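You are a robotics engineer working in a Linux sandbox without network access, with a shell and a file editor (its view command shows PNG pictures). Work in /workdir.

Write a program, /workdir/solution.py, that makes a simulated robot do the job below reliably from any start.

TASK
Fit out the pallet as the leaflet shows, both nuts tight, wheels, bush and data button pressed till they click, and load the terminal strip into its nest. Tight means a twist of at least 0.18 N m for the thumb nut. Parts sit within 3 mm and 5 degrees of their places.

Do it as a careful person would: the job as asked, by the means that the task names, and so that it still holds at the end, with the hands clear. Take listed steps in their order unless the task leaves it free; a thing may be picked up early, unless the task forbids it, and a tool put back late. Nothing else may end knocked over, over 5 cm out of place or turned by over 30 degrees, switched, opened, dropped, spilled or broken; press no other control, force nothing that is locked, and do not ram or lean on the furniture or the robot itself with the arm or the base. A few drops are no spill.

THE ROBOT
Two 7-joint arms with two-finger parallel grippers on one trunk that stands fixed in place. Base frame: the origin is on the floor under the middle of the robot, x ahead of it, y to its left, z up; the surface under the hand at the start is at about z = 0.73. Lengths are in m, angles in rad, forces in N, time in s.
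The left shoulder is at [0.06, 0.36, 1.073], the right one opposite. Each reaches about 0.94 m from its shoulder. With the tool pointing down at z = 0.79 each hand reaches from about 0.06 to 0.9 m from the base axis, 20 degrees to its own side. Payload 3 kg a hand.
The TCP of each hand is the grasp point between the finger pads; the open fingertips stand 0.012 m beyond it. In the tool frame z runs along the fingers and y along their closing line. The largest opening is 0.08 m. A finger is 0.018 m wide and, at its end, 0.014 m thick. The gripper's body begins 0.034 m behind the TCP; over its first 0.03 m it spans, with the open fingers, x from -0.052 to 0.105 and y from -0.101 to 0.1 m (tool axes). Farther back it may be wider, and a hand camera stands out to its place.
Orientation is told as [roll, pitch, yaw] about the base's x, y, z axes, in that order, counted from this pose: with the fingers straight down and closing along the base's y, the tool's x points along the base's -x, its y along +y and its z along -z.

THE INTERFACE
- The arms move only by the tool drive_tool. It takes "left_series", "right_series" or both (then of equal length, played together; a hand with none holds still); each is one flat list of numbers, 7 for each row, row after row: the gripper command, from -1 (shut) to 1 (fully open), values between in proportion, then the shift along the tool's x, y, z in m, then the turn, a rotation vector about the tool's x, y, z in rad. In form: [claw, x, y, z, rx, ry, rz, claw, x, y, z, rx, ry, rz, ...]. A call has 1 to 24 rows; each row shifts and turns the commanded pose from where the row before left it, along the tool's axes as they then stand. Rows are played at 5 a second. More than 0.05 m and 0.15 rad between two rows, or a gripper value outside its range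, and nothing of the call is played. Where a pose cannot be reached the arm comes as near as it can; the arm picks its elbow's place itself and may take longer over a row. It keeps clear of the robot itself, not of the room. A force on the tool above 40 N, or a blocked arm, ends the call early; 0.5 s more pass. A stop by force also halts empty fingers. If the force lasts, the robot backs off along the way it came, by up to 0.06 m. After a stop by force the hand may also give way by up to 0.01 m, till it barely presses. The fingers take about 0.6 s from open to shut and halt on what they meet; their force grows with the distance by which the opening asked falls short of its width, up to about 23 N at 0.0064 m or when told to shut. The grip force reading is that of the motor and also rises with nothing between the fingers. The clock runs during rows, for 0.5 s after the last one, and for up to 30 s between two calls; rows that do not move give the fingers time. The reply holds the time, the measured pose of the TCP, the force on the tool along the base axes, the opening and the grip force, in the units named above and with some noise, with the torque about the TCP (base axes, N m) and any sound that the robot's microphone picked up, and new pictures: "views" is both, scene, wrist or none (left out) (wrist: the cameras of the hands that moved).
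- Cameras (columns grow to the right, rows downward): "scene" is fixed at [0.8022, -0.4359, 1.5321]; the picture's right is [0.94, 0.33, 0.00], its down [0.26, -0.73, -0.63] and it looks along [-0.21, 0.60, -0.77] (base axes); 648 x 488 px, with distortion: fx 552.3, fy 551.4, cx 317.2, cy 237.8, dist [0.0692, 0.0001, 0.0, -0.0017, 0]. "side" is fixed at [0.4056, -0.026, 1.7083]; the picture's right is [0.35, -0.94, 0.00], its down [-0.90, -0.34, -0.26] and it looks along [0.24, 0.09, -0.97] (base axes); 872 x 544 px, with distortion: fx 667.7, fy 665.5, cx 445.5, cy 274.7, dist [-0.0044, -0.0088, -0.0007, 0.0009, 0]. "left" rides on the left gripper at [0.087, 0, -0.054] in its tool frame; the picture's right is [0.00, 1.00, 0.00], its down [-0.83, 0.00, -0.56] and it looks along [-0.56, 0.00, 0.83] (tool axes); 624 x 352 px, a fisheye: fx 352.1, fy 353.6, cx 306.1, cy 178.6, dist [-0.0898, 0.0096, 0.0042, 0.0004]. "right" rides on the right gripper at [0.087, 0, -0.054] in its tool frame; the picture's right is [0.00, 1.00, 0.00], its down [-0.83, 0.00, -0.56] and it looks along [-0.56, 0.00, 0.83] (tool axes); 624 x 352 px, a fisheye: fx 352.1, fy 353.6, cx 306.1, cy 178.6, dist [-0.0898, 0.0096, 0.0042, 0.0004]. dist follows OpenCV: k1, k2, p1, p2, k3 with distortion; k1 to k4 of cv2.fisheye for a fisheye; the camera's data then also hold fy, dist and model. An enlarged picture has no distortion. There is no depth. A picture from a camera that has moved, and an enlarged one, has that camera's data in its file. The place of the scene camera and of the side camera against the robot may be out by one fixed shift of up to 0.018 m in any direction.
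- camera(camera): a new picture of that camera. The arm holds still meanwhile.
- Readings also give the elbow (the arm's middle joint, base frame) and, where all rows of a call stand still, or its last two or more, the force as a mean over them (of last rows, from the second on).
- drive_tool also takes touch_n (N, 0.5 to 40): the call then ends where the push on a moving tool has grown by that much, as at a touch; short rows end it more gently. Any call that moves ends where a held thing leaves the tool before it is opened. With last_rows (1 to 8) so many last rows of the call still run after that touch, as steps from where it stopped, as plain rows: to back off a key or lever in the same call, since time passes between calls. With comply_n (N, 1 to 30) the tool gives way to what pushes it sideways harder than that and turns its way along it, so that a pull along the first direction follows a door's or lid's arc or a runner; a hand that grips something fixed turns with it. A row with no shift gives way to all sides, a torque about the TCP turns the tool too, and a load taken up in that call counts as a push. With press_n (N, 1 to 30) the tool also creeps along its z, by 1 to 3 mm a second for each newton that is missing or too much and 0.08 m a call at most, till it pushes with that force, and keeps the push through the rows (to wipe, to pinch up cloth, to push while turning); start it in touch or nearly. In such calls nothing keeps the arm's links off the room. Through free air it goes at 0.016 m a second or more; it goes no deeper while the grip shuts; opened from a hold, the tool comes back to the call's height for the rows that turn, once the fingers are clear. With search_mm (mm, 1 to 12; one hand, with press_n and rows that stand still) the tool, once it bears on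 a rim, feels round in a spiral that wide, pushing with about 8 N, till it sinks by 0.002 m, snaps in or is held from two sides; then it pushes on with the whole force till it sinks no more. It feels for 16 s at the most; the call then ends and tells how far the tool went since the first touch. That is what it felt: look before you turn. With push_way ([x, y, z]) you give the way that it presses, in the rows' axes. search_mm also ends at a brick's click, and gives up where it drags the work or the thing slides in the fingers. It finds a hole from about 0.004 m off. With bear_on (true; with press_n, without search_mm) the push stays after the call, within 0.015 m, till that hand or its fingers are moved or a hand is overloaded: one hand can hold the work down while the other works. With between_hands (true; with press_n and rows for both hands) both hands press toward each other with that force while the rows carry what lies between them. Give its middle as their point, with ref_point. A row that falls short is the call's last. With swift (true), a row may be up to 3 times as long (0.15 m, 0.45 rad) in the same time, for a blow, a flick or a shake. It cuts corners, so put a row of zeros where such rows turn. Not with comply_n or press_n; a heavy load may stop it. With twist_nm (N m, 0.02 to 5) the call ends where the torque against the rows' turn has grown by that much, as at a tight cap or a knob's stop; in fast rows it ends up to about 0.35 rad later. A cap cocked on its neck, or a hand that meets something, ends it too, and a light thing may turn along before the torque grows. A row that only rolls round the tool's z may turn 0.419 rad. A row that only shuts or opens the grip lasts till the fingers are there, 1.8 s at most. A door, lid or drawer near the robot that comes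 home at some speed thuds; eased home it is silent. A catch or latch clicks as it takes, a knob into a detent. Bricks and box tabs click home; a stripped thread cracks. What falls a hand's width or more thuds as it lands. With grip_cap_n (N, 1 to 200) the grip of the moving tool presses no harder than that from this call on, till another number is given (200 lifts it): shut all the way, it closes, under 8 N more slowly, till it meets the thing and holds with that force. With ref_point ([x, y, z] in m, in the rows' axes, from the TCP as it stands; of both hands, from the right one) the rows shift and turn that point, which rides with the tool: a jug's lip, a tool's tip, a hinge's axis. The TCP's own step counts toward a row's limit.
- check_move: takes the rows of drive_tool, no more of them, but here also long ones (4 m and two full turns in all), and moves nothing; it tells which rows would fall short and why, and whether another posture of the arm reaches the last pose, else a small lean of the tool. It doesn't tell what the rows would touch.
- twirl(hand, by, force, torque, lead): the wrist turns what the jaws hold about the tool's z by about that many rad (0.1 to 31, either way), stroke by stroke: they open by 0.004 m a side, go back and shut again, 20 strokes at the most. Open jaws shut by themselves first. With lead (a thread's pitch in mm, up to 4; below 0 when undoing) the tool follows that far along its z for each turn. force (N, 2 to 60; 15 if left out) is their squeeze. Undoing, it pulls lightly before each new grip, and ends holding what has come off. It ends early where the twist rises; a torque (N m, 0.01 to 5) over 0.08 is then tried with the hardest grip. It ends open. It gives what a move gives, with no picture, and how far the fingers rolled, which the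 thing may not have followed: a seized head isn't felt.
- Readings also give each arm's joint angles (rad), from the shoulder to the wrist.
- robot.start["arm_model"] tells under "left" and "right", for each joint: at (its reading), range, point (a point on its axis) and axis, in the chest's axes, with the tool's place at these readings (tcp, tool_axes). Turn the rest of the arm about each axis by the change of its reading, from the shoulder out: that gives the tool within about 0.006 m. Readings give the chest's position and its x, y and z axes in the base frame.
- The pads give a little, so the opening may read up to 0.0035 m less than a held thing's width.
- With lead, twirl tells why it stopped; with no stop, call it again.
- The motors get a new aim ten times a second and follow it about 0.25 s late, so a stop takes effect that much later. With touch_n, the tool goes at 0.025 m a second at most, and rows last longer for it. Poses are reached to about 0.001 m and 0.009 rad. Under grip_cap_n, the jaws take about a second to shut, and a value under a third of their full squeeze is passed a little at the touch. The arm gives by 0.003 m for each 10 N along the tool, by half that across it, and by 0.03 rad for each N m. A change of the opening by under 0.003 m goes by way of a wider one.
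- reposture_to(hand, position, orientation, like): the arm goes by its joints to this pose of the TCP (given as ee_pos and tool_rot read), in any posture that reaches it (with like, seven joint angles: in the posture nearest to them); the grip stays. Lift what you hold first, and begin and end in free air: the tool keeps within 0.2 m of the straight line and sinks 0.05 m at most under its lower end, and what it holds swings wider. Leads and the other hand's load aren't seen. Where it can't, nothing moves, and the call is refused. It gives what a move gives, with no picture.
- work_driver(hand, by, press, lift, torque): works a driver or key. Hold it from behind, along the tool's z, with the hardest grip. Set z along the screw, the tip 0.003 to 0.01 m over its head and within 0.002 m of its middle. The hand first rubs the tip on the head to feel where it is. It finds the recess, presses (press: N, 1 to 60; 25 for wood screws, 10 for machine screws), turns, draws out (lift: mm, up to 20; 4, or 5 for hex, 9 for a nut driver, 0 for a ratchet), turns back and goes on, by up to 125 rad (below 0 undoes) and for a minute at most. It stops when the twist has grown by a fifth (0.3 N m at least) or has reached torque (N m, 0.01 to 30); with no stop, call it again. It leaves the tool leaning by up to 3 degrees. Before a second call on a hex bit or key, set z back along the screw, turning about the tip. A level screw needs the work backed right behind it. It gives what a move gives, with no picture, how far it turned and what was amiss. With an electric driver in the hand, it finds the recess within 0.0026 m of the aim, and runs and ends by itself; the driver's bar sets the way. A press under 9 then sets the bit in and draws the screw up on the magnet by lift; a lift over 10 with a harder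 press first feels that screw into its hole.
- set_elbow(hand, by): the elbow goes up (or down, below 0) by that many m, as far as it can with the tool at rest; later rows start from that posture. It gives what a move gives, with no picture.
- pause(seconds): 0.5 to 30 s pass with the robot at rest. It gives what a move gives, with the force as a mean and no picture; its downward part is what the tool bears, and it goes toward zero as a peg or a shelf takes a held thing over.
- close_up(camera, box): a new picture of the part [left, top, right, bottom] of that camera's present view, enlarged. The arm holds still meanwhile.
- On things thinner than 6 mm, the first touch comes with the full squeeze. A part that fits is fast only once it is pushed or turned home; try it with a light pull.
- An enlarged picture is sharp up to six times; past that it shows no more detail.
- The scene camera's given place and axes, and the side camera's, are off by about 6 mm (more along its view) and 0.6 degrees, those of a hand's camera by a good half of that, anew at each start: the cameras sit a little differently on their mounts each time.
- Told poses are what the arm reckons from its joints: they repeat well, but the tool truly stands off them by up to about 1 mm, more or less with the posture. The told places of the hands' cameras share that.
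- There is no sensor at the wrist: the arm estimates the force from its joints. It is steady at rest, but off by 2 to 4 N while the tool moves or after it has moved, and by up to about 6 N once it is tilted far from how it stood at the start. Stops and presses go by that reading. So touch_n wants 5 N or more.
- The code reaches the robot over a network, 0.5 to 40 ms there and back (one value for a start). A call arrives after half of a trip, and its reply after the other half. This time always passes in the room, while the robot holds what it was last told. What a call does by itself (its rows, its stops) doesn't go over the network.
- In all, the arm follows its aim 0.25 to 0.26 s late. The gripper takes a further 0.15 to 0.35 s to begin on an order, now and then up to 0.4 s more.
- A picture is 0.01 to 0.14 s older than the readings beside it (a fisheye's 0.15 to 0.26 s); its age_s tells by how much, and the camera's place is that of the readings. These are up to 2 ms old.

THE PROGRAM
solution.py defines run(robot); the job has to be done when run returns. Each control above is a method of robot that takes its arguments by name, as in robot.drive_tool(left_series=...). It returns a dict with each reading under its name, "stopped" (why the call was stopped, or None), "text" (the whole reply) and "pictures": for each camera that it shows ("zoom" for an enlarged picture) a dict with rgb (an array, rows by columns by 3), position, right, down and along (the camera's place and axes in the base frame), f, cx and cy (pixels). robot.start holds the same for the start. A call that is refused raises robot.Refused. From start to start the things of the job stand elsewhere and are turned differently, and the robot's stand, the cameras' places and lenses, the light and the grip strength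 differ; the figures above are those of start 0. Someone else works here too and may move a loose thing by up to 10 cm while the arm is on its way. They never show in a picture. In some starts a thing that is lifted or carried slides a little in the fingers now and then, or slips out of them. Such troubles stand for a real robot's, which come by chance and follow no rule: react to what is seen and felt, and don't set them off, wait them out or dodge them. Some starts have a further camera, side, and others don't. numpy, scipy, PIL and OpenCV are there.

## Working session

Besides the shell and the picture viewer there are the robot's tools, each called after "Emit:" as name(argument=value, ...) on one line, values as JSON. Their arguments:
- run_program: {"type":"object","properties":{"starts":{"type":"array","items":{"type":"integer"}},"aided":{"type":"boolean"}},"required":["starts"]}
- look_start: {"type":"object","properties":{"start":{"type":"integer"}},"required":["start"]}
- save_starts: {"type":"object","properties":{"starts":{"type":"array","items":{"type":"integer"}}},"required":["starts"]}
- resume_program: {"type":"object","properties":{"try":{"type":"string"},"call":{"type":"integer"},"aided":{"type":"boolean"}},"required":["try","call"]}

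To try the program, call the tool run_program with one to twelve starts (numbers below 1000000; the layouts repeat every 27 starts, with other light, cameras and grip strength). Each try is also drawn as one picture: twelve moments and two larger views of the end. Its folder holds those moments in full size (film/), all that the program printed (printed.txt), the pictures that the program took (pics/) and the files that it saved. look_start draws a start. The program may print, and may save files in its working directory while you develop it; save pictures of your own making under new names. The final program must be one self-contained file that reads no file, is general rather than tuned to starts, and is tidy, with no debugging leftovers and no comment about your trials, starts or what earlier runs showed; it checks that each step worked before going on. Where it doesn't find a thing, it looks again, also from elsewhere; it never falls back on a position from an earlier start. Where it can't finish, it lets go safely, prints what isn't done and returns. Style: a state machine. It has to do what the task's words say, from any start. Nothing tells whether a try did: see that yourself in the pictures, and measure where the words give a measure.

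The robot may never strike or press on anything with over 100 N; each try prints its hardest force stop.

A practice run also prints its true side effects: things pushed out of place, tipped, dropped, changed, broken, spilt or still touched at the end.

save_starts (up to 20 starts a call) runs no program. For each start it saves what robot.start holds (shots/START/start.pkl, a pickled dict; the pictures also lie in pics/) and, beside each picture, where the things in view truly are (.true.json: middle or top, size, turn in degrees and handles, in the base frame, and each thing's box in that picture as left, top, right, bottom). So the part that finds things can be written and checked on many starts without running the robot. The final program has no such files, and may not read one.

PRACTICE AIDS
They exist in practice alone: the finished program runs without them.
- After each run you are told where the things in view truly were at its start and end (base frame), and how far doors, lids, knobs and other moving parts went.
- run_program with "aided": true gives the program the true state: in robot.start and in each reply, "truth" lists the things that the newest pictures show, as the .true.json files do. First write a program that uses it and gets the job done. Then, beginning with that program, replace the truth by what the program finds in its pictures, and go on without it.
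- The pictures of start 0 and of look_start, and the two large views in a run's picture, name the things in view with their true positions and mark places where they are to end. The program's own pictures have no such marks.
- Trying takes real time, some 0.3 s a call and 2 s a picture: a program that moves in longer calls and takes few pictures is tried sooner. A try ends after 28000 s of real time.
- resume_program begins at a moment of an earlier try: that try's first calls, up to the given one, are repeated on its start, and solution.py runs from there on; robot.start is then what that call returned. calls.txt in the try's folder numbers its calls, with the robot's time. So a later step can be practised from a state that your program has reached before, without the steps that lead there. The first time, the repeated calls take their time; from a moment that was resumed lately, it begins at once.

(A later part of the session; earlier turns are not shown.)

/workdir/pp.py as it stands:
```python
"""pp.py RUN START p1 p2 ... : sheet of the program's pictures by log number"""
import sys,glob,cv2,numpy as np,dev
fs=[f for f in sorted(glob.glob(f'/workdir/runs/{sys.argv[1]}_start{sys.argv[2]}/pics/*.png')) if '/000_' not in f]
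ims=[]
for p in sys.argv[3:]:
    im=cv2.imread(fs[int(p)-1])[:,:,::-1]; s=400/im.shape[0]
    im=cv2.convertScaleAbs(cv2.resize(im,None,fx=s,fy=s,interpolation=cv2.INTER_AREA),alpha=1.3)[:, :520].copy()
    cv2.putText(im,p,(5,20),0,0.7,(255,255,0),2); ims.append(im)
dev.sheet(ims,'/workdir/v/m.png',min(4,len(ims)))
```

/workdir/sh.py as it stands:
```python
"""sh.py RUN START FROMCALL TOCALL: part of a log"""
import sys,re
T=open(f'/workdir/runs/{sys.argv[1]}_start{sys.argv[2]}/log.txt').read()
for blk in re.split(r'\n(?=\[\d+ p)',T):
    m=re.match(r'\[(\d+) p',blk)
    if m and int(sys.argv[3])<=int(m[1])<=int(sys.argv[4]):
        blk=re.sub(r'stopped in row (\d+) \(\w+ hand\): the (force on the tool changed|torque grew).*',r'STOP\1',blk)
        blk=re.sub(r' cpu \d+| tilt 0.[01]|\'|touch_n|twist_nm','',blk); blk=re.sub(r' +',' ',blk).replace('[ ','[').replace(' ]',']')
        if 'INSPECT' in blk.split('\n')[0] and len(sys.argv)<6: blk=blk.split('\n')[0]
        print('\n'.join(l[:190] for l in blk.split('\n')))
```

```bash
cd /workdir && python lg.py 034 | sed 's/stopped in row [0-9]* ([a-z]* hand): the held thing left the tool[^>]*/REAL SLIP/g; s/ tilt / t/g; s/RECO INSP SURV/R/g; s/  */ /g; s/<<[0-9]* CARRY: dropped on purpose>>//g' | cut -c1-900
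```

```text
start300 gf ['35.5'] SURV busR* PULL dowL:6 dowL <<123 CARRY: the left arm was REAL SLIP>> R <<164 CHOOSE: there is no way to go on with the dowel>> R <<204 CHOOSE: there is no way to go on with the dowel>> R <<244 CHOOSE: there is no way to go on with the dowel>>
start301 gf ['31.1'] SURV wheR* <<67 DROP: DROPPED wheel 3/5 at [705.9 -8.2 766.6] t0.1 yaw -75.1>> R wheR* wheR* PULL dowL:6S dowL:6S nesL <<179 DROP: DROPPED nest 1/27 at [817.4 286.4 775.9] t2.9 yaw -179.4>> R nesL:6 nutR nutR nutR:6 Tt nutR:6 Tt wheL:6 wheL:6 wheL wheL(32/0):6 wheL:6 butR(30/30) butR(30/30):6S busR:6 flaR flaR:6 strR(30/30) strR(30/30):6 INSP
start302 gf ['31.3'] SURV wheL* PULL dowL:6 dowL:6S nesL* nesL(30/30) <<156 DROP: DROPPED nest 19/20 at [749.1 58.6 810.3] t0.1 yaw -1.1>> R nutR:6 Tt nutL <<261 CARRY: the left arm was REAL SLIP>> R nutR nutL:6 Tt wheL:6S wheL:6 wheL <<395 DROP: DROPPED wheel 4/6 at [781.8 154.9 809.5] t0.2 yaw -79.1>> R wheL:6S wheL:6S butL(30/30):6S busR:20S flaR:6S strR <<531 CARRY: the right arm was REAL SLIP>> R strR <<561 DROP: DROPPED terminal strip 6/9 at [757.2 -7.1 811.7] t0.6 yaw -15.9>> R strR*(36/0) <<598 APPROACH: the terminal strip is not where it was>> R <<615 SURVEY: not found: terminal strip>> R <<663 SURVEY: not found: terminal strip>> R <<711 SURVEY: not found: terminal strip>>
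start303 gf ['35.3'] SURV dowL:6S dowL:6S nesL:6 nutL:6 Tt nutL:6 Tt wheL:6S wheL <<256 DROP: DROPPED wheel 9/9 at [685.4 90.2 789.4] t0.2 yaw -105.1>> R wheL:6S wheL:6S butL:6 busR:6S flaL:6 strR* R strR*(30/60) strR*(30/60) strL(55/35):6 INSP
start304 gf ['24.8'] SURV dowL:6 dowL:6S nesL <<95 DROP: DROPPED nest 4/7 at [752.8 128.5 811.4] t0.2 yaw -0.0>> R nesL* <<144 CARRY: the left arm was REAL SLIP>> R nesL*(27/0) nesL* nesL:6 nutL:6S Tt nutR:6 Tt wheL:6S wheL:6 wheL <<392 DROP: DROPPED wheel 12/13 at [684.2 -8.7 791.7] t0.4 yaw -75.4>> R wheL:6 butL:6 busR <<451 APPROACH: the bush is not where it was>> R busR <<479 APPROACH: the bush is not where it was>> R busR <<503 APPROACH: the bush is not where it was>> R busR <<527 APPROACH: the bush is not where it was>>
start305 gf ['43.0'] SURV butR* <<68 DROP: DROPPED data button 1/2 at [662.5 20.7 773. ] t0.2 yaw -90.0>> R PULL dowL:6 dowL <<154 DROP: DROPPED dowel 6/7 at [780.4 -18.2 802.5] t0.0 yaw -104.4>> R nesL:6 nutR:6S Tt nutR(21/35) nutR(24/30):6 Tt wheL:6 wheL:6S wheR(30/0) wheR:6S wheR(30/0):6S butR:6 busL busL:6S flaR:6 strR <<487 DROP: DROPPED terminal strip 7/10 at [739.3 -59.9 809.3] t2.6 yaw 12.0>> R strR(35/10):6 INSP
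start306 gf ['22.5'] SURV PULL dowL:6 dowL dowL:6S nesL <<130 DROP: DROPPED nest 4/13 at [849.4 289.9 844.4] t9.3 yaw 59.7>> R nesL:6 nutL:6 Tt nutR:6 Tt wheL:6 wheL:6S wheL:6S wheL:6S butL:6S busR:6S flaL:6 strL <<440 DROP: DROPPED terminal strip 14/14 at [761.5 112.5 793.6] t0.1 yaw -179.4>> R strL:6 INSP
start307 gf ['41.3'] SURV dowR:6S dowL:12S:12S:12S nesL <<127 DROP: DROPPED nest 13/14 at [740.9 9.8 809.3] t0.2 yaw -0.2>> R nutR:12 Tt nutR:6 Tt wheL:6 wheL <<318 DROP: DROPPED wheel 7/10 at [676.5 13.3 792.7] t0.3 yaw -82.8>> R wheL:6 wheL:6S wheR:6S butR <<413 DROP: DROPPED data button 10/11 at [788.4 10. 786.6] t0.1 yaw -90.2>> R busL <<449 DROP: DROPPED bush 3/5 at [664.3 -18.8 786.5] t0.5 yaw -97.7>> R busL*(35/55) busL* busR(30/60):6 flaR:6 strR* strR <<578 DROP: DROPPED terminal strip 4/6 at [703.6 -4.2 806.7] t0.2 yaw -0.3>> R strL:6 INSP
start309 gf ['36.7'] SURV dowR:6 dowL:6 nesL <<98 DROP: DROPPED nest 7/8 at [739.8 10.4 812.4] t0.2 yaw -0.3>> R nutR:6 Tt nutL(31/20):6 Tt wheL:6 wheL R wheR:6S wheR:6 wheL:6S butR <<373 DROP: DROPPED data button 4/6 at [785.2 -20.1 798.4] t0.6 yaw -84.6>> R butR:6S busR:6 flaR <<441 DROP: DROPPED flag 2/7 at [697.8 -96.2 798.9] t1.4 yaw -0.0>> R flaR:6 strR strR <<495 DROP: DROPPED terminal strip 7/14 at [ 768.4 -108.7 797.6] t0.3 yaw -46.1>> R strR* strR*(33/55) strR*(35/55) strL(60/30) <<558 APPROACH: the terminal strip is not where it was>> R strR*(32/60) strR*(30/60) <<598 APPROACH: the terminal strip is not where it was>> R strR*(29/60) <<622 APPROACH: the terminal strip is not where it was>> R strR*(31/55) strL*(30/60) <<656 APPROACH: the terminal strip is not where it was>>
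start313 gf ['39.3'] SURV PULL dowL:6 dowL <<112 DROP: DROPPED dowel 3/7 at [715.6 129. 795.5] t0.5 yaw -105.0>> R <<156 CHOOSE: there is no way to go on with the dowel>> R <<195 CHOOSE: there is no way to go on with the dowel>> R <<235 CHOOSE: there is no way to go on with the dowel>> R dowL*(35/55) dowL*(35/55) <<295 CARRY: the left arm was REAL SLIP>>
start314 gf ['26.1'] SURV dowR:6S dowL:6S nesL <<106 DROP: DROPPED nest 4/6 at [706.4 11.4 810.5] t0.1 yaw 3.9>> R nesR:6 nutR nutR:6 Tt nutL:12 Tt wheL <<311 DROP: DROPPED wheel 14/14 at [683.9 -58.7 790.4] t0.3 yaw -75.3>> R wheL:6S wheL:6 wheL:6 butR:6S busR:6 flaR flaR:6 strR <<458 DROP: DROPPED terminal strip 9/12 at [704.9 -46.2 806.8] t0.1 yaw -15.2>> R strR* strR:6 INSP
start317 gf ['32.6'] SURV wheR* PULL dowL <<109 DROP: DROPPED dowel 3/5 at [765.5 74.4 817.4] t0.2 yaw -105.1>> R dowR dowR(19/40) dowR(9/55) dowR(25/35) <<157 APPROACH: the looks at the dowel do not agree>> R dowR:6 <<216 CHOOSE: there is no way to go on with the dowel>> R <<259 CHOOSE: there is no way to go on with the dowel>> R <<301 CHOOSE: there is no way to go on with the dowel>> R <<346 CHOOSE: there is no way to go on with the dowel>>
```

```bash
cd /workdir && for a in "300 118 164" "313 112 156" "313 240 300"; do set -- $a; python sh.py 034 $1 $2 $3 | grep -v "ELBOW\|PRED\|wheel\|nut\|strip\|button\|bush\|flag\|nest" | cut -c1-170; echo; done
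```

```text
[119 p33] 156s GRASP
 [121] l {: 9} [745.1 195.6 769.9] F[0.1 -0.4 2.] Tz -0.1 op 18.1 
[123 p33] 162s CARRY
 [124] l {} [768.3 30.6 798.3] F[0.1 2.2 0.] Tz -0.04 op 0.0 stopped in row 10 (left hand): the held thing left the tool; the commanded pose is now the measured one
 MISHAP the left arm was stopped in row 10 (left hand): the held thing left the tool; the commanded pose is now the measured one
[124 p33] 164s RECOVER
[126 p33] 167s INSPECT
[128 p34] 169s SURVEY
 p57 stray_spots: [745.2 118.9]
 p58 identify: dowel 0.47 [744.3 111.5 763.] tilt 82.3 yaw 71.2 from [745.2 118.9]
 p59 identify: dowel 0.83 [1010.5 407.7 733.8] tilt 90.0 yaw -41.6 from [993.7 386.5]
 dowel [1010.5 407.7 733.8] tilt 90.0 yaw -41.6 0.83
 board [747.7 58.4 740.] yaw 0.1 pallet [749.8 61. 757.1] yaw 0.1 leaflet [888. 58.9 730.] yaw 0.4
[164 p59] 202s CHOOSE
 MISHAP there is no way to go on with the dowel
[164 p59] 202s RECOVER
[164 p59] 202s INSPECT

[112 p32] 0s DROP
 MISHAP DROPPED dowel 3/7 at [715.6 129. 795.5] tilt 0.5 yaw -105.0
[112 p32] 149s RECOVER
[114 p32] 152s INSPECT
[116 p33] 153s SURVEY
 p57 stray_spots: [726.6 113.9] [812.8 67.3]
 p58 identify: dowel 0.61 [725.8 113.8 761.] tilt 90.0 yaw 31.3 from [726.6 113.9]
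 p59 identify: dowel 0.00 [825.1 92.7 743.8] tilt 90.0 yaw 0.0 from [812.8 67.3]
 p60 identify: dowel 0.83 [985.7 378.9 732.3] tilt 72.0 yaw -33.7 from [981. 370.3]
 dowel [985.7 378.9 732.3] tilt 72.0 yaw -33.7 0.83
 board [747.9 59.4 740.] yaw -0.1 pallet [751.9 59.5 757.2] yaw 0.3 leaflet [888. 59.8 730.] yaw 0.2
[156 p60] 190s CHOOSE
 MISHAP there is no way to go on with the dowel
[156 p60] 190s RECOVER
[156 p60] 190s INSPECT

[284 p151] 348s CHOOSE
 dowel [725.9 113.1 760.9] tilt 90.0 yaw 30.8 left -> spot [678.3 194.6 758.] yaw 134.9 cost 23.4 w 8.0 play 5 lean 35/55
[284 p151] 348s APPROACH
 p152 look_again: 0.87 [2. -2.2 0.3] [0. 0. -0.8]
[289 p152] 368s CHOOSE
 dowel [727.9 110.9 761.2] tilt 90.0 yaw 30.0 left -> spot [678.3 194.6 758.] yaw 134.9 cost 22.2 w 8.0 play 5 lean 35/55
[289 p152] 368s APPROACH
 p153 look_again: 0.92 [-0.2 0.1 -0.2] [-0. -0. -0.1]
[291 p153] 370s GRASP
 [293] l {: 9} [719.4 124.9 773.9] F[0.5 1. 0.9] Tz 0.11 op 17.9 
[295 p153] 376s CARRY
 [296] l {} [719.5 124.3 803.7] F[1. -1.3 0.4] Tz -0.02 op 0.0 stopped in row 3 (left hand): the held thing left the tool; the commanded pose is now the measured one
 MISHAP the left arm was stopped in row 3 (left hand): the held thing left the tool; the commanded pose is now the measured one
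[296 p153] 377s GIVE_UP
 [297] l {: 6} [719.7 126.2 781.6] F[-0.6 -0.8 1.5] Tz 0.18 op 0.0 STOP9
[299 p153] 382s FINISH
```

```bash
cd /workdir && python sh.py 034 317 109 220 | grep -v "ELBOW\|PRED\|wheel\|nut\|strip\|button\|bush\|flag\|nest" | cut -c1-170; cat t19.py
```

```text
[109 p31] 0s DROP
 MISHAP DROPPED dowel 3/5 at [765.5 74.4 817.4] tilt 0.2 yaw -105.1
[109 p31] 157s RECOVER
[109 p31] 157s INSPECT
[111 p32] 159s SURVEY
 p56 stray_spots: [807.5 22.] [700. 32.5]
 p57 identify: dowel 0.47 [807.7 19.4 761.1] tilt 90.0 yaw 0.3 from [807.5 22.]
 p58 identify: dowel 0.35 [702.1 36.5 761.3] tilt 90.0 yaw -179.2 from [700. 32.5]
 p59 identify: dowel 0.83 [1039.2 410. 734.1] tilt 90.0 yaw -40.9 from [1000.7 361.5]
 dowel [679. 145.3 758.] tilt 0.3 yaw 0.0 0.92
 dowel [1039.2 410. 734.1] tilt 90.0 yaw -40.9 0.83
 board [742.3 10.1 740.] yaw 0.6 pallet [758.9 9.2 757.3] yaw -0.3 leaflet [882.1 12.4 730.] yaw 0.9
[150 p59] 195s CHOOSE
 dowel [679. 145.3 758.] tilt 0.3 yaw 0.0 right -> (18.5, -30) cost 1.4 w 8.0 play 5 lean 10/10
[150 p59] 195s APPROACH
 p60 identify: dowel 0.64 [684.7 148. 749.9] tilt 59.3 yaw -59.3 from [679. 145.3]
 p60 look_again: 0.56 [5.7 2.7 -8.1] [30.2 -51.2 -0.3]
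[153 p60] 208s CHOOSE
 dowel [684.7 148. 749.9] tilt 59.3 yaw -59.3 right -> (18.5, -30) cost 9.3 w 8.0 play 5 lean 19/40
[153 p60] 208s APPROACH
 p61 identify: dowel 0.53 [678.5 144.4 757.6] tilt 49.1 yaw 121.0 from [684.7 148.]
 p61 look_again: 0.64 [-5. -2.8 5.9] [3.1 -3.6 1.5]
[155 p61] 214s CHOOSE
 dowel [679.7 145.1 755.8] tilt 64.0 yaw -57.4 right -> (18.5, -30) cost 7.5 w 8.0 play 5 lean 9/55
[155 p61] 214s APPROACH
 p62 identify: dowel 0.72 [685.1 148.5 757.3] tilt 19.8 yaw -58.1 from [679.7 145.1]
 p62 look_again: 0.68 [-0.9 -0.6 -2.8] [-2.3 3.1 -0.5]
[157 p62] 221s CHOOSE
 dowel [678.7 144.6 753.1] tilt 60.2 yaw -58.0 right -> (18.5, -30) cost 9.0 w 8.0 play 5 lean 25/35
[157 p62] 221s APPROACH
 p63 identify: dowel 0.58 [676.2 143.4 758.8] tilt 41.4 yaw 122.6 from [678.7 144.6]
 p63 look_again: 0.50 [-2.6 -1.2 5.7] [41.8 -66.3 0.5]
 MISHAP the looks at the dowel do not agree
[159 p63] 227s RECOVER
[159 p63] 227s INSPECT
[165 p64] 243s SURVEY
 p88 stray_spots: [806.7 21.9] [699.8 31.9]
 p89 identify: dowel 0.49 [806.7 20.2 761.4] tilt 90.0 yaw 0.7 from [806.7 21.9]
 p90 identify: dowel 0.35 [696.3 27.7 761.6] tilt 90.0 yaw -179.1 from [699.8 31.9]
 p91 identify: dowel 0.82 [1039.1 409.8 734.1] tilt 90.0 yaw -40.8 from [1000.8 362.2]
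 dowel [678.7 145.1 758.] tilt 0.2 yaw 0.0 0.91
 dowel [1039.1 409.8 734.1] tilt 90.0 yaw -40.8 0.82
 board [742.4 9.7 740.] yaw 0.6 pallet [758.7 9.2 757.5] yaw -0.2 leaflet [882.1 12.1 730.] yaw 1.0
[200 p91] 276s CHOOSE
 dowel [678.7 145.1 758.] tilt 0.2 yaw 0.0 right -> (18.5, -30) cost 1.7 w 8.0 play 5 lean 10/10
[200 p91] 276s APPROACH
 p92 look_again: 0.58 [-0.4 -0.7 -0.] [-0.1 -0. 0.]
[203 p92] 291s GRASP
 [205] r {: 9} [676.9 143.7 770.5] F[0.4 -0.9 -0.6] Tz 0.0 op 18.3 
[207 p92] 297s CARRY
 p93 measure_held: [0.2 -0.9 0.1] [1. -5.2 -0.2] op 7.2 gf 32.6
 p94 measure_pallet: [759. 8.8 757.4] yaw 0.5 0.86
 target [777.8 -21.1 765.8] yaw -60.2 tool z goal 778.5
[211 p94] 300s INSERT
 [213] r {: 6} [777.1 -20.7 778.9] F[-1.5 -2.6 3.8] Tz 0.01 op 7.2 
[215 p94] 307s CHECK
 p95 measure_pallet: [758.7 8.7 757.4] yaw 0.6 0.92
 p95 measure_seated: dowel 0.93 [0.2 0.3 -0.6] [-0.2 0.7 -0.]
[216 p95] 307s CHOOSE
 MISHAP there is no way to go on with the dowel
[216 p95] 307s RECOVER
[216 p95] 307s INSPECT
from rp import *
O=pickle.load(open('id.pkl','rb')); ims=[]
for a in sys.argv[1:]:
    s,p=map(int,a.split(':')); o=[o for o in O if o[1]==s and o[2]==p][0]
    snap=[r[1] for r in records(o[0],s) if r[0]=='identify' and r[1]['pics']==p][0]; arms,b=world(snap); v=view_at(o[0],s,p,arms,b.fixed_things())
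    im=cv2.resize(dev.overlay(v,[(KIND[o[3]].shape,o[10])]),(380,380)); cv2.putText(im,a,(5,20),0,.6,(255,255,0),2); ims.append(im)
dev.sheet(ims,'v/m.png',4)
```

```bash
cd /workdir && python pp.py 034 300 57 58 59 && cp v/m.png v/m1.png && python pp.py 034 317 56 59 60 61 && cp v/m.png v/m2.png && python pp.py 034 313 58 60 152 && python - <<'E'
import cv2,numpy as np
ims=[cv2.imread(f'/workdir/v/{n}.png') for n in ('m1','m2','m')]; w=max(i.shape[1] for i in ims)
cv2.imwrite('/workdir/v/m.png',np.vstack([np.pad(i,((0,0),(0,w-i.shape[1]),(0,0))) for i in ims]))
E
sed -n 1,132p src/b_shapes.py | grep -n "def \|class " ; sed -n '/^def dowel_shape/,/^def /p;/^def leaflet_shape/,/^def /p;/^def surroundings_shape/,/^def /p' src/b_shapes.py
```

```text
5:def box_skin(low, high, spacing):
12:class Shape:
15:    def __init__(self, spacing, roughness=0.3):
22:    def _add_edges(self, points, *directions):
27:    def ring(self, radius, z, at=(0, 0), faces=(90, 0)):
35:    def line(self, start, end, normal_a, normal_b):
41:    def recess(self, middle, half, z, depth=0):
51:    def solid(self, is_round, middle, half):
55:    def cylinder(self, radius, bottom, top, at=(0, 0)):
59:    def block(self, half_x, half_y, bottom, top, foot=True):
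71:    def seen_edges(self, eye):
91:    def hides(self, points, eye, margin):
109:    def hulls(self):
117:    def skin(self):
122:    def cloud(self):
def dowel_shape():
    shape = Shape(1).cylinder(4, -16.6, 16.6)
    for end in (-1, 1):
        shape.ring(2.8, 18 * end, faces=(90 * end, 45 * end)).solid(True, (0, 0, 17.3 * end), (2.8, 2.8, 0.7))
    return shape


def wheel_shape():
def surroundings_shape():
    """Where the hands keep out, seen from the board: the kit to its right and the wall to its left."""
    shape = Shape(1).solid(False, (50, -450, 0), (200, 55, 18)).solid(False, (150, -700, 0), (300, 195, 250))
    return shape.solid(False, (0, WALL_ASIDE + 140, 0), (600, 150, 600))


def leaflet_shape():
def leaflet_shape():
    """The sloping card, from the middle of its foot; a fine stair stands for its body."""
    shape, half, back, steps = Shape(8), LEAFLET_HALF_WIDTH, LEAFLET_DEPTH, 50
    shape.line((0, -half, 1), (0, half, 1), UP, UP)
    for y in (-half, half):
        shape.line((0, y, 1), (back, y, LEAFLET_HEIGHT), UP, UP)
    for step in range(steps):
        front, top = (step + 1) / steps * back, (step + 1) / steps * LEAFLET_HEIGHT
        shape.solid(False, ((front + back) / 2, 0, top / 2), ((back - front) / 2, half, top / 2))
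    return shape


def hand_shape(opening):
```

View /workdir/v/m.png

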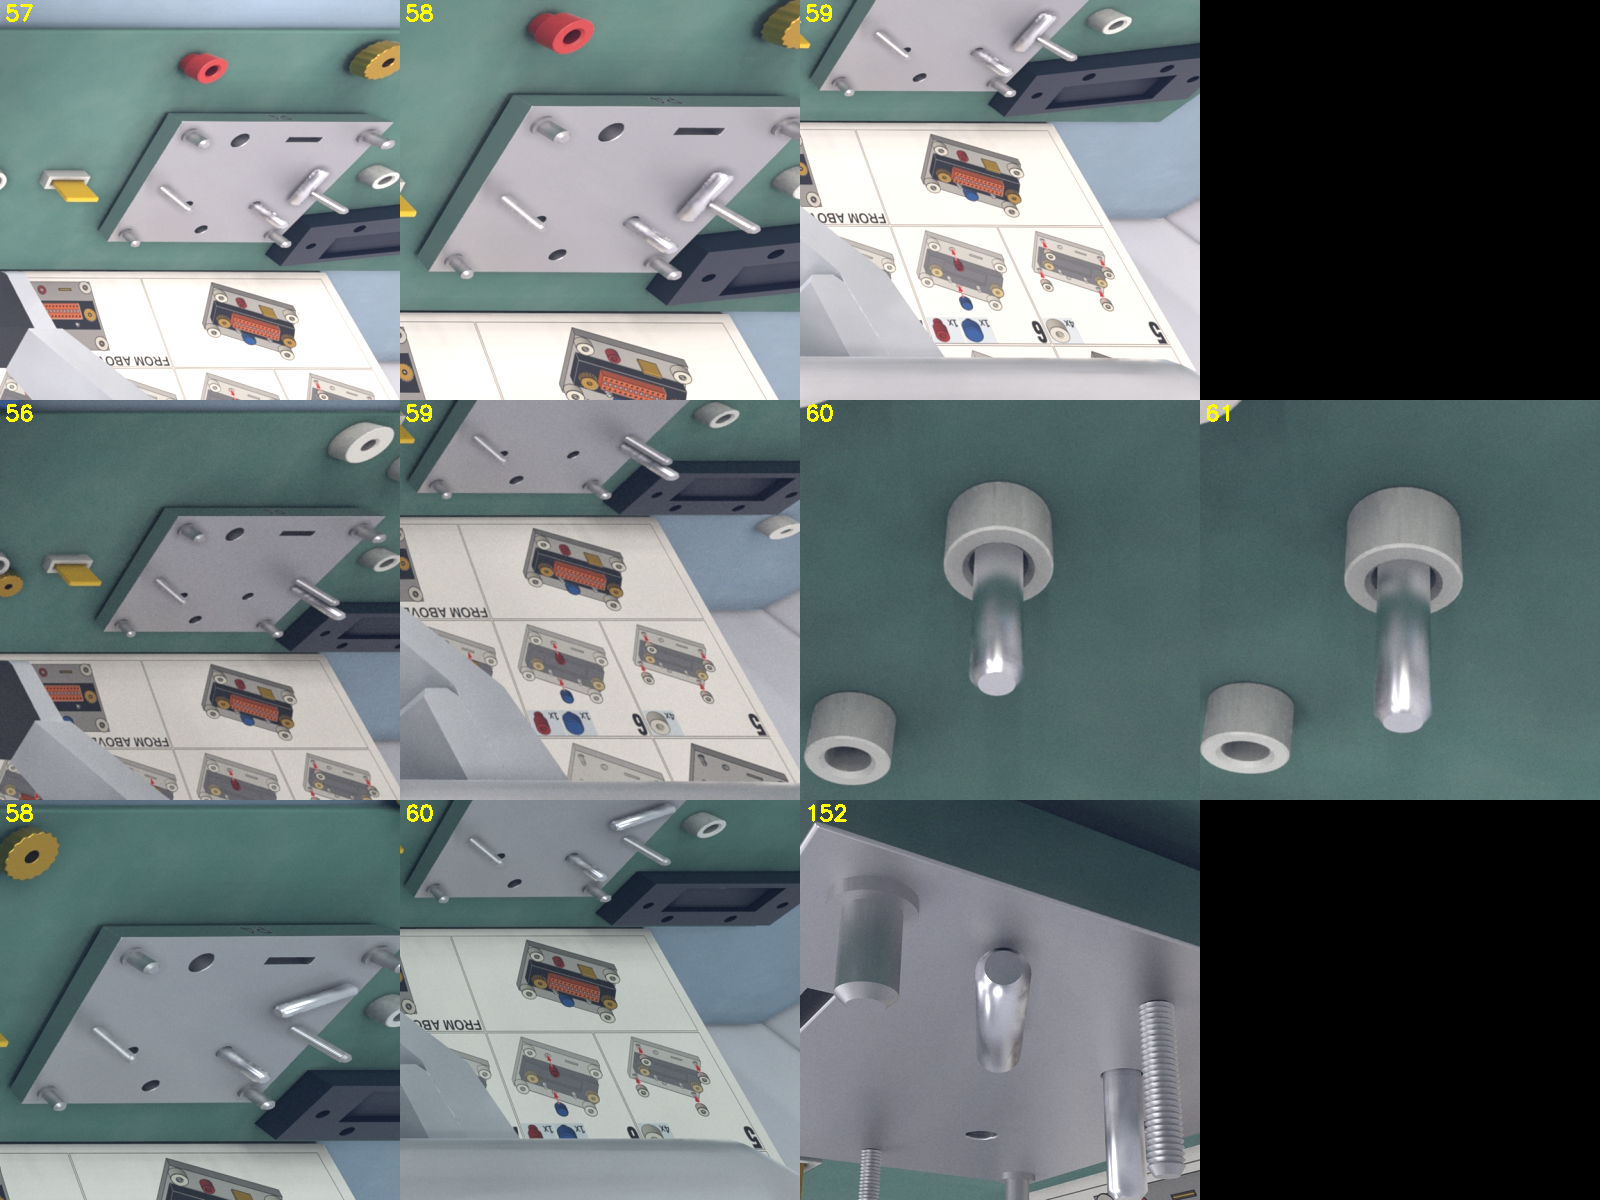

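```bash
cd /workdir && python sh.py 034 304 420 480 | grep -i "bush\|^\[\|look_again\|board" | cut -c1-170; echo; python sh.py 034 302 561 616 | grep -i "strip\|^\[\|look_again" | cut -c1-170; echo;  python sh.py 034 309 495 660 | grep -i "strip\|^\[\|look_again\|measure_held" | grep -v "RECOVER\|INSPECT\|CHOOSE\|GRASP\|APPROACH" | cut -c1-170; grep -h "^  board" runs/03[24]*/log.txt | awk '{print $2,$3}' | tr -d '[' | awk '{x=$1-50*int(($1+25)/50); y=$2-10-50*int(($2+15)/50); printf "%d/%d ",x,y}' | tr ' ' '\n' | sort | uniq -c | sort -k1,1nr | head -20 | tr '\n' ' '; sed -n '/^def board_shape/,/^def /p;/^def holders_shape/,/^def /p' src/b_shapes.py; grep -n "BOARD_HALF\|TABLE_AHEAD\|LEAFLET_" src/b_shapes.py | head -5
```

```text
[422 p118] 749s GRASP
[426 p118] 756s CARRY
[432 p120] 763s INSERT
[436 p120] 770s CHECK
[437 p121] 770s CHOOSE
[437 p121] 770s APPROACH
 p122 look_again: 0.92 [0.3 0.3 0.3] [-0. 0. 0.]
[439 p122] 772s GRASP
[443 p122] 778s CARRY
[446 p124] 781s INSERT
[450 p124] 788s CHECK
[451 p125] 788s CHOOSE
 bush [767.4 -265.7 744.] yaw 0.0 right -> (-49.1, -26) cost 5.3 w 18.0 play 5 lean 10/10
[451 p125] 788s APPROACH
 p126 identify: bush 0.25 [776.7 -267.1 739.] tilt 90.0 yaw 168.3 from [767.4 -265.7]
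 p126 look_again: 0.17 [9.3 -1.4 -5.] [-88.2 18.2 0.]
 MISHAP the bush is not where it was
[458 p126] 800s RECOVER
[460 p126] 807s INSPECT
[465 p127] 816s SURVEY
 p131 identify: bush 0.93 [767.2 -265.4 744.4] yaw 0.0 from [766.1 -267.8]
 bush [767.2 -265.4 744.4] yaw 0.0 0.93
 board [697.4 59.5 740.] yaw 0.0 pallet [738.7 59.9 757.2] yaw -0.3 leaflet [847.1 52.5 730.] yaw 0.0
[479 p133] 834s CHOOSE
 bush [767.2 -265.4 744.4] yaw 0.0 right -> (-49.1, -26) cost 4.4 w 18.0 play 5 lean 10/10
[479 p133] 834s APPROACH
 p134 identify: bush 0.25 [774.7 -256.5 743.2] tilt 101.2 yaw 45.3 from [767.2 -265.4]
 p134 look_again: 0.17 [7.6 8.9 -1.1] [71.1 72. 0.]
 MISHAP the bush is not where it was

[561 p139] 0s DROP
 MISHAP DROPPED terminal strip 6/9 at [757.2 -7.1 811.7] tilt 0.6 yaw -15.9
[561 p139] 860s RECOVER
[561 p139] 860s INSPECT
[567 p140] 869s SURVEY
 p142 identify: terminal strip 0.25 [809.9 -50.5 755.] tilt 90.0 yaw -53.7 from [811.4 -55.6]
 p144 identify: terminal strip 0.35 [796.4 -43. 759.3] tilt 90.0 yaw -41.2 from [796.4 -31.8]
 p146 identify: terminal strip 0.13 [769.5 -37.5 786.4] tilt 90.0 yaw 108.2 from [796.2 -11.]
 p148 identify: terminal strip 0.27 [758.3 -39.7 789.3] tilt 90.2 yaw -126.5 from [805.2 18.4]
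 p149 identify: terminal strip 0.05 [744.4 -67.7 765.] tilt 90.0 yaw 50.4 from [771.9 -46.7]
 p150 identify: terminal strip 0.18 [788.2 19.2 787.3] tilt 90.0 yaw -75.2 from [846.9 78.8]
 p152 identify: terminal strip 0.36 [797.4 -23.3 755.8] tilt 17.1 yaw 135.2 from [806.9 -19.8]
 p154 identify: terminal strip 0.30 [815. -40.1 752.2] tilt 17.2 yaw 103.7 from [806.3 -50.5]
 p156 identify: terminal strip 0.66 [795.6 -23. 780.4] tilt 45.2 yaw 12.3 from [840.9 -92.3]
 terminal strip [795.6 -23. 780.4] tilt 45.2 yaw 12.3 0.66
[598 p156] 970s CHOOSE
 terminal strip [795.6 -23. 780.4] tilt 45.2 yaw 12.3 right -> spot [645.8 -137.3 748.] yaw 180.0 cost 21.1 w 30.0 play 5 lean 36/0
[598 p156] 970s APPROACH
 p157 identify: terminal strip 0.05 [798.6 -14.3 783.7] tilt 177.7 yaw -170.0 from [795.6 -23.]
 p157 look_again: 0.17 [-6.1 11.6 4.5] [-1.4 3.3 1.9]
 MISHAP the terminal strip is not where it was
[607 p157] 995s RECOVER
[607 p157] 995s INSPECT
[615 p158] 1020s SURVEY
 p160 identify: terminal strip 0.27 [800.6 -55.2 745.7] tilt 21.3 yaw 100.5 from [811.1 -56.1]
 p162 identify: terminal strip 0.23 [746.5 -14. 794.9] tilt 10.0 yaw 124.8 from [796.6 -31.1]
 p164 identify: terminal strip 0.13 [769.9 -37.4 785.9] tilt 90.0 yaw 92.0 from [796.3 -10.8]
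 p166 identify: terminal strip 0.30 [769.3 -17.8 783.7] tilt 14.9 yaw -30.5 from [805.5 19.3]
 p167 identify: terminal strip 0.13 [755.6 -46.5 752.3] tilt 90.0 yaw -109.7 from [772.4 -45.9]
 p168 identify: terminal strip 0.18 [790. 11.8 789.6] tilt 90.0 yaw 154.4 from [847.4 79.1]
 p170 identify: terminal strip 0.32 [795.7 -23.4 757.7] tilt 16.8 yaw -44.9 from [806.7 -20.2]
 p172 identify: terminal strip 0.23 [751. -5.1 792.6] tilt 11.3 yaw 95.2 from [806. -50.7]
 p175 identify: terminal strip 0.08 [789.5 0.1 788.8] tilt 90.0 yaw 29.8 from [812.2 -70.2]
 p177 identify: terminal strip 0.10 [762.3 -27.9 789.4] tilt 89.7 yaw -137.6 from [788.7 -31.7]
 p179 identify: terminal strip 0.30 [777.3 -22.5 781.5] tilt 180.0 yaw -24.4 from [787.2 1.4]
 MISHAP not found: terminal strip

[495 p136] 0s DROP
 MISHAP DROPPED terminal strip 7/14 at [768.4 -108.7 797.6] tilt 0.3 yaw -46.1
[500 p137] 766s SURVEY
 p139 identify: terminal strip 0.37 [786.6 -124.1 755.] tilt 90.0 yaw 162.1 from [782.6 -136.9]
 p141 identify: terminal strip 0.66 [778.8 -109.8 755.] tilt 90.1 yaw 109.5 from [784.1 -120.]
 terminal strip [778.8 -109.8 755.] tilt 90.1 yaw 109.5 0.66
 terminal strip [778.8 -109.8 755.] tilt 90.1 yaw 109.5 right -> spot [613.7 -73.2 755.] tilt 90.0 yaw 19.5 cost 8.3 w 16.1 play 5 lean 0/0
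 p143 identify: terminal strip 0.22 [777.3 -103.8 754.9] tilt 90.0 yaw 117.9 from [778.8 -109.8]
 p143 look_again: 0.69 [0.6 1. -0.6] [-0.1 -0. 0.]
[519 p143] 803s CARRY
 p144 measure_held: [0.8 -0.2 -0.4] [0.3 -1.2 0.1] op 16.2 gf 36.6
[525 p144] 810s SET_DOWN
 p145 identify: terminal strip 0.81 [612.5 -75.3 759.8] tilt 84.0 yaw -144.0 from [613.7 -73.2]
 p145 look_again: 0.73 [-1.2 -2.1 4.8] [39. -169.5 3.9]
 terminal strip [612.5 -75.3 759.8] tilt 84.0 yaw -144.0 right -> spot [613.7 -101.2 784.] tilt 90.0 yaw 150.0 cost 31.5 w 16.1 play 5 lean 33/55
 p146 look_again: 0.87 [1.6 1.3 -3.5] [3.8 -5.3 -0.2]
 terminal strip [614.1 -74. 756.3] tilt 90.0 yaw -94.6 right -> spot [592.7 -129.2 784.] tilt 90.0 yaw -60.0 cost 29.0 w 16.1 play 5 lean 35/55
 p147 look_again: 0.87 [-0.4 -0.2 -0.2] [-0. -0. 0.]
[542 p147] 841s CARRY
 p148 measure_held: [0.3 -0.1 -0.1] [-0.3 0.1 -0.1] op 16.2 gf 36.8
[553 p148] 853s SET_DOWN
 p149 identify: terminal strip 0.19 [582.5 -128. 750.8] tilt 8.0 yaw 120.2 from [592.7 -129.2]
 p149 look_again: 0.70 [1.7 -0.4 -0.2] [-0. -0. -0.3]
 terminal strip [594.5 -129.6 783.8] tilt 90.0 yaw -60.3 left -> (-7, 0) cost 8.7 w 30.0 play 5 lean 60/30
 p150 identify: terminal strip 0.10 [592.3 -119.6 748.] tilt 180.0 yaw 119.8 from [594.5 -129.6]
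 p150 look_again: 0.28 [0.6 -1. -0.7] [0.2 0. -0.]
 MISHAP the terminal strip is not where it was
[578 p151] 906s SURVEY
 p153 identify: terminal strip 0.63 [594.5 -159.2 755.8] tilt 90.5 yaw 119.8 from [601.3 -178.6]
 p155 identify: terminal strip 0.49 [600.8 -143.8 756.5] tilt 90.0 yaw -60.6 from [616.3 -160.]
 p157 identify: terminal strip 0.44 [610.7 -125.9 755.] tilt 90.1 yaw 127.6 from [607.8 -112.1]
 terminal strip [594.5 -159.2 755.8] tilt 90.5 yaw 119.8 0.63
 terminal strip [594.5 -159.2 755.8] tilt 90.5 yaw 119.8 right -> spot [592.7 -129.2 784.] tilt 90.0 yaw 150.0 cost 29.5 w 16.1 play 5 lean 32/60
 p158 look_again: 0.77 [-21.8 82.1 -0.8] [-1.5 -0.9 -1.]
 terminal strip [572.7 -77.1 755.] tilt 90.0 yaw -9.5 right -> spot [592.9 94.8 784.] tilt 90.0 yaw -30.0 cost 28.4 w 16.1 play 5 lean 30/60
 p159 identify: terminal strip 0.44 [556.9 -59.4 746.3] tilt 90.0 yaw -143.5 from [572.7 -77.1]
 p159 look_again: 0.36 [-15.8 17.7 -8.6] [-0. 0. 163.5]
 MISHAP the terminal strip is not where it was
[607 p160] 960s SURVEY
 p162 identify: terminal strip 0.46 [540. -26.4 745.2] tilt 96.3 yaw 7.8 from [545.4 -39.3]
 p164 identify: terminal strip 0.58 [548.2 -38.9 739.4] tilt 177.3 yaw 174.9 from [546.4 -39.4]
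 p166 identify: terminal strip 0.71 [539.5 -46.4 745.7] tilt 94.6 yaw -19.9 from [545.6 -39.3]
 terminal strip [539.5 -46.4 745.7] tilt 94.6 yaw -19.9 0.71
 terminal strip [539.5 -46.4 745.7] tilt 94.6 yaw -19.9 right -> spot [592.4 -128.9 784.] tilt 90.0 yaw 150.0 cost 33.2 w 16.1 play 5 lean 29/60
 p167 identify: terminal strip 0.15 [533.3 -40.8 745.1] tilt 90.0 yaw -11.7 from [539.5 -46.4]
 p167 look_again: 0.43 [-1.8 0.9 -0.7] [1.5 4.5 4.]
 MISHAP the terminal strip is not where it was
[637 p168] 1014s SURVEY
 p170 identify: terminal strip 0.36 [548.4 -38.8 742.8] tilt 20.0 yaw -5.2 from [545.2 -38.7]
 p172 identify: terminal strip 0.58 [548.4 -39.1 738.9] tilt 177.3 yaw 174.9 from [546.4 -39.7]
 p174 identify: terminal strip 0.74 [539.6 -46.7 747.3] tilt 94.6 yaw -48.0 from [545.8 -39.5]
 terminal strip [539.6 -46.7 747.3] tilt 94.6 yaw -48.0 0.74
 terminal strip [539.6 -46.7 747.3] tilt 94.6 yaw -48.0 right -> spot [613.7 -73.4 784.] tilt 90.0 yaw 90.0 cost 31.3 w 16.1 play 5 lean 31/55
 p175 identify: terminal strip -0.12 [528.5 -63.3 750.1] tilt 90.0 yaw 2.4 from [539.6 -46.7]
 p175 look_again: 0.48 [-0.9 9.5 -2.3] [4.5 4.3 4.4]
 terminal strip [538.8 -37.1 745.] tilt 90.1 yaw -0.6 left -> spot [592.9 66.6 784.] tilt 90.0 yaw -120.0 cost 30.8 w 16.1 play 5 lean 30/60
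 p176 identify: terminal strip 0.35 [542.6 -80.1 744.9] tilt 90.0 yaw -152.7 from [538.8 -37.1]
 p176 look_again: 0.27 [4. -5.7 -0.] [0. 0.1 0.4]
 MISHAP the terminal strip is not where it was
     22 -2/0      14 -1/0      12 -3/0       6 -2/-1       6 -7/0       5 -2/-2       4 -3/-1       4 -3/-5       4 -4/0       3 -1/-1       3 0/-2       3 0/0       2 -1/1       2 -10/-2       2 -2/1       2 -2/5       2 -3/-2       2 -3/-4       2 -3/-6       2 -4/-1 def holders_shape():
    shape = Shape(10)
    for at, radius, height in (*((at, 9, 12) for at in DOWEL_HOLDERS), ((0, -205), 11, 10), ((0, -270), 10, 10)):
        shape.ring(radius, height, at).solid(True, (*at, height / 2), (radius, radius, height / 2))
    return shape.recess(FLAG_HOLDER, (7, 18), 10).solid(False, (*FLAG_HOLDER, 5), (7, 18, 5))


def board_shape():
def board_shape():
    return holders_shape().block(*BOARD_HALF, -BOARD_THICKNESS, 0, foot=False)


def surroundings_shape():
210:BOARD_HALF = (130, 310)
214:WALL_ASIDE, TABLE_AHEAD = 540, 160
215:LEAFLET_HALF_WIDTH, LEAFLET_HEIGHT, LEAFLET_DEPTH = 210, 265, 153
226:    return holders_shape().block(*BOARD_HALF, -BOARD_THICKNESS, 0, foot=False)
237:    shape, half, back, steps = Shape(8), LEAFLET_HALF_WIDTH, LEAFLET_DEPTH, 50
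```

```bash
cd /workdir && python pp.py 034 304 126 131 134 && cp v/m.png v/m1.png && python pp.py 034 302 142 144 156 157 && cp v/m.png v/m2.png && python pp.py 034 309 141 145 150 167 && python - <<'E'
import cv2,numpy as np
ims=[cv2.imread(f'/workdir/v/{n}.png') for n in ('m1','m2','m')]; w=max(i.shape[1] for i in ims)
cv2.imwrite('/workdir/v/m.png',np.vstack([np.pad(i,((0,0),(0,w-i.shape[1]),(0,0))) for i in ims]))
E
sed -n '/^def strip_shape/,/^def /p;/^def bush_shape/,/^def /p;/^def nest_shape/,/^def /p' src/b_shapes.py; sed -n 12,131p src/b_shapes.py
```

```text
def nest_shape():
    shape = Shape(2.5).block(28, 76, -8, 8).recess(POCKET, (15.5, 44.5), 8, depth=5.4)
    for at in DOWEL_HOLES:
        shape.ring(4.6, 8, at, (90, 90)).ring(4.6, -8, at, (-90, -90))
    for at in STUDS:
        shape.ring(4.15, 8, at, (90, 90)).ring(4.15, -8, at, (-90, -90))
    return shape


def strip_shape():
def strip_shape():
    shape = Shape(2).block(15, 44, -8, 8)
    for side, index in itertools.product((-1, 1), range(12)):
        shape.ring(1.9, 8.05, (side * 9.85, (index - 5.5) * 7.22), (90, 90))
    return shape


def dowel_shape():
def bush_shape():
    shape = Shape(1).cylinder(9, -6, 5).cylinder(6, -14.3, -6)
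    shape.ring(8.85, 5.85).ring(9, -6, faces=(-90, 0)).ring(4, 5, faces=(135, 135))
    return shape.ring(5.8, -14.6, faces=(-90, 0))


def button_shape():
class Shape:
    """A part as the edges that a camera sees and the solids that hide things. Built in mm."""

    def __init__(self, spacing, roughness=0.3):
        self.spacing, self.roughness = spacing, roughness * MM
        self.edges = np.zeros((0, 4, 3))  # point, tangent and the normals of the two faces
        self.walls = []                   # upright cylinders whose outline is an edge
        self.solids = []                  # (is round, middle, half size)
        self.hollows = []                 # (corners of the rim, depth)

    def _add_edges(self, points, *directions):
        columns = [points * MM] + [np.broadcast_to(d, points.shape) for d in directions]
        self.edges = np.concatenate([self.edges, np.stack(columns, 1)])
        return self

    def ring(self, radius, z, at=(0, 0), faces=(90, 0)):
        """A level circle; its faces' normals rise by these angles from straight outward."""
        count = max(10, round(2 * math.pi * radius / min(self.spacing, 1.5)))
        angles = np.arange(count) * 2 * math.pi / count
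        out = np.c_[np.cos(angles), np.sin(angles), np.zeros(count)]
        normals = [out * math.cos(a * DEG) + UP * math.sin(a * DEG) for a in faces]
        return self._add_edges(out * radius + [*at, z], np.cross(UP, out), *normals)

    def line(self, start, end, normal_a, normal_b):
        start, end = np.array(start, float), np.array(end, float)
        count = max(3, round(np.linalg.norm(end - start) / self.spacing))
        points = start + np.outer((np.arange(count) + 0.5) / count, end - start)
        return self._add_edges(points, unit(end - start), normal_a, normal_b)

    def recess(self, middle, half, z, depth=0):
        """The rim of a rectangular hole in a level face; its depth matters where a part can lie in it."""
        (x, y), (dx, dy) = middle, half
        if depth:
            self.hollows.append((np.array(list(itertools.product((x - dx, x + dx), (y - dy, y + dy), [z]))) * MM, depth * MM))
        for side in (-1, 1):
            self.line((x + side * dx, y - dy, z), (x + side * dx, y + dy, z), UP, UP)
            self.line((x - dx, y + side * dy, z), (x + dx, y + side * dy, z), UP, UP)
        return self

    def solid(self, is_round, middle, half):
        self.solids.append((is_round, np.array(middle) * MM, np.array(half) * MM))
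        return self

    def cylinder(self, radius, bottom, top, at=(0, 0)):
        self.walls.append((np.array(at) * MM, radius * MM, bottom * MM, top * MM))
        return self.solid(True, (*at, (bottom + top) / 2), (radius, radius, (top - bottom) / 2))

    def block(self, half_x, half_y, bottom, top, foot=True):
        middle = np.array([0, 0, (bottom + top) / 2])
        half = np.array([half_x, half_y, (top - bottom) / 2])
        axes = np.eye(3)
        for along, (a, b) in enumerate(((1, 2), (0, 2), (0, 1))):
            for sa, sb in itertools.product((-1, 1), repeat=2):
                if foot or (b == 2 and sb > 0):
                    centre = middle + half * (sa * axes[a] + sb * axes[b])
                    reach = half * axes[along]
                    self.line(centre - reach, centre + reach, sa * axes[a], sb * axes[b])
        return self.solid(False, middle, half)

    def seen_edges(self, eye):
        """Points and tangents of the edges that show from eye, all in the part's frame."""
        sight = eye - self.edges[:, 0]
        facing = np.maximum((sight * self.edges[:, 2]).sum(1), (sight * self.edges[:, 3]).sum(1))
        points, tangents = [self.edges[facing > 0, 0]], [self.edges[facing > 0, 1]]
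        for at, radius, bottom, top in self.walls:
            offset = eye[:2] - at
            if np.linalg.norm(offset) > 2 * radius:
                bearing = math.atan2(offset[1], offset[0])
                spread = math.acos(radius / np.linalg.norm(offset))
                count = max(3, round((top - bottom) / (min(self.spacing, 1.5) * MM)))
                heights = bottom + (np.arange(count) + 0.5) / count * (top - bottom)
                for angle in (bearing - spread, bearing + spread):
                    foot = at + radius * np.array([math.cos(angle), math.sin(angle)])
                    points.append(np.c_[np.tile(foot, (count, 1)), heights])
                    tangents.append(np.tile(UP, (count, 1)))
        points, tangents = np.vstack(points), np.vstack(tangents)
        shown = ~self.hides(points, eye, -0.15 * MM)
        return points[shown], tangents[shown]

    def hides(self, points, eye, margin):
        """Which sight lines from the points to eye cross a solid grown by margin."""
        ray = eye - points
        ray[np.abs(ray) < 1e-9] = 1e-9
        hidden = np.zeros(len(points), bool)
        for is_round, middle, half in self.solids:
            start, size = points - middle, half + margin
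            low, high = (-size - start) / ray, (size - start) / ray
            enter = np.maximum(np.minimum(low, high).max(1), 0)
            leave = np.minimum(np.maximum(low, high).min(1), 1)
            if is_round:
                a = (ray[:, :2] ** 2).sum(1)
                b = (ray[:, :2] * start[:, :2]).sum(1)
                root = np.sqrt(np.maximum(b * b - a * ((start[:, :2] ** 2).sum(1) - size[0] ** 2), 0))
                enter, leave = np.maximum(enter, (-b - root) / a), np.minimum(leave, (root - b) / a)
            hidden |= leave > enter
        return hidden

    def hulls(self):
        """The corner points of each solid."""
        angles = np.arange(24) * 15 * DEG
        circle = np.array([(math.cos(a), math.sin(a), z) for z in (-1, 1) for a in angles])
        cube = np.array(list(itertools.product((-1, 1), repeat=3)))
        return [middle + half * (circle if is_round else cube) for is_round, middle, half in self.solids]

    @cached_property
    def skin(self):
        """Points all round the part."""
        return np.vstack([self.edges[:, 0], *self.hulls()])

    @cached_property
    def cloud(self):
        """Points all over the part's faces."""
        points = []
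        for is_round, middle, half in self.solids:
            grid = box_skin(-half / MM, half / MM, 3)
            if is_round:
                grid[:, :2] = unit(grid[:, :2]) * np.abs(grid[:, :2]).max(1, keepdims=True)
            points.append(middle + grid)
        return np.vstack(points)
```

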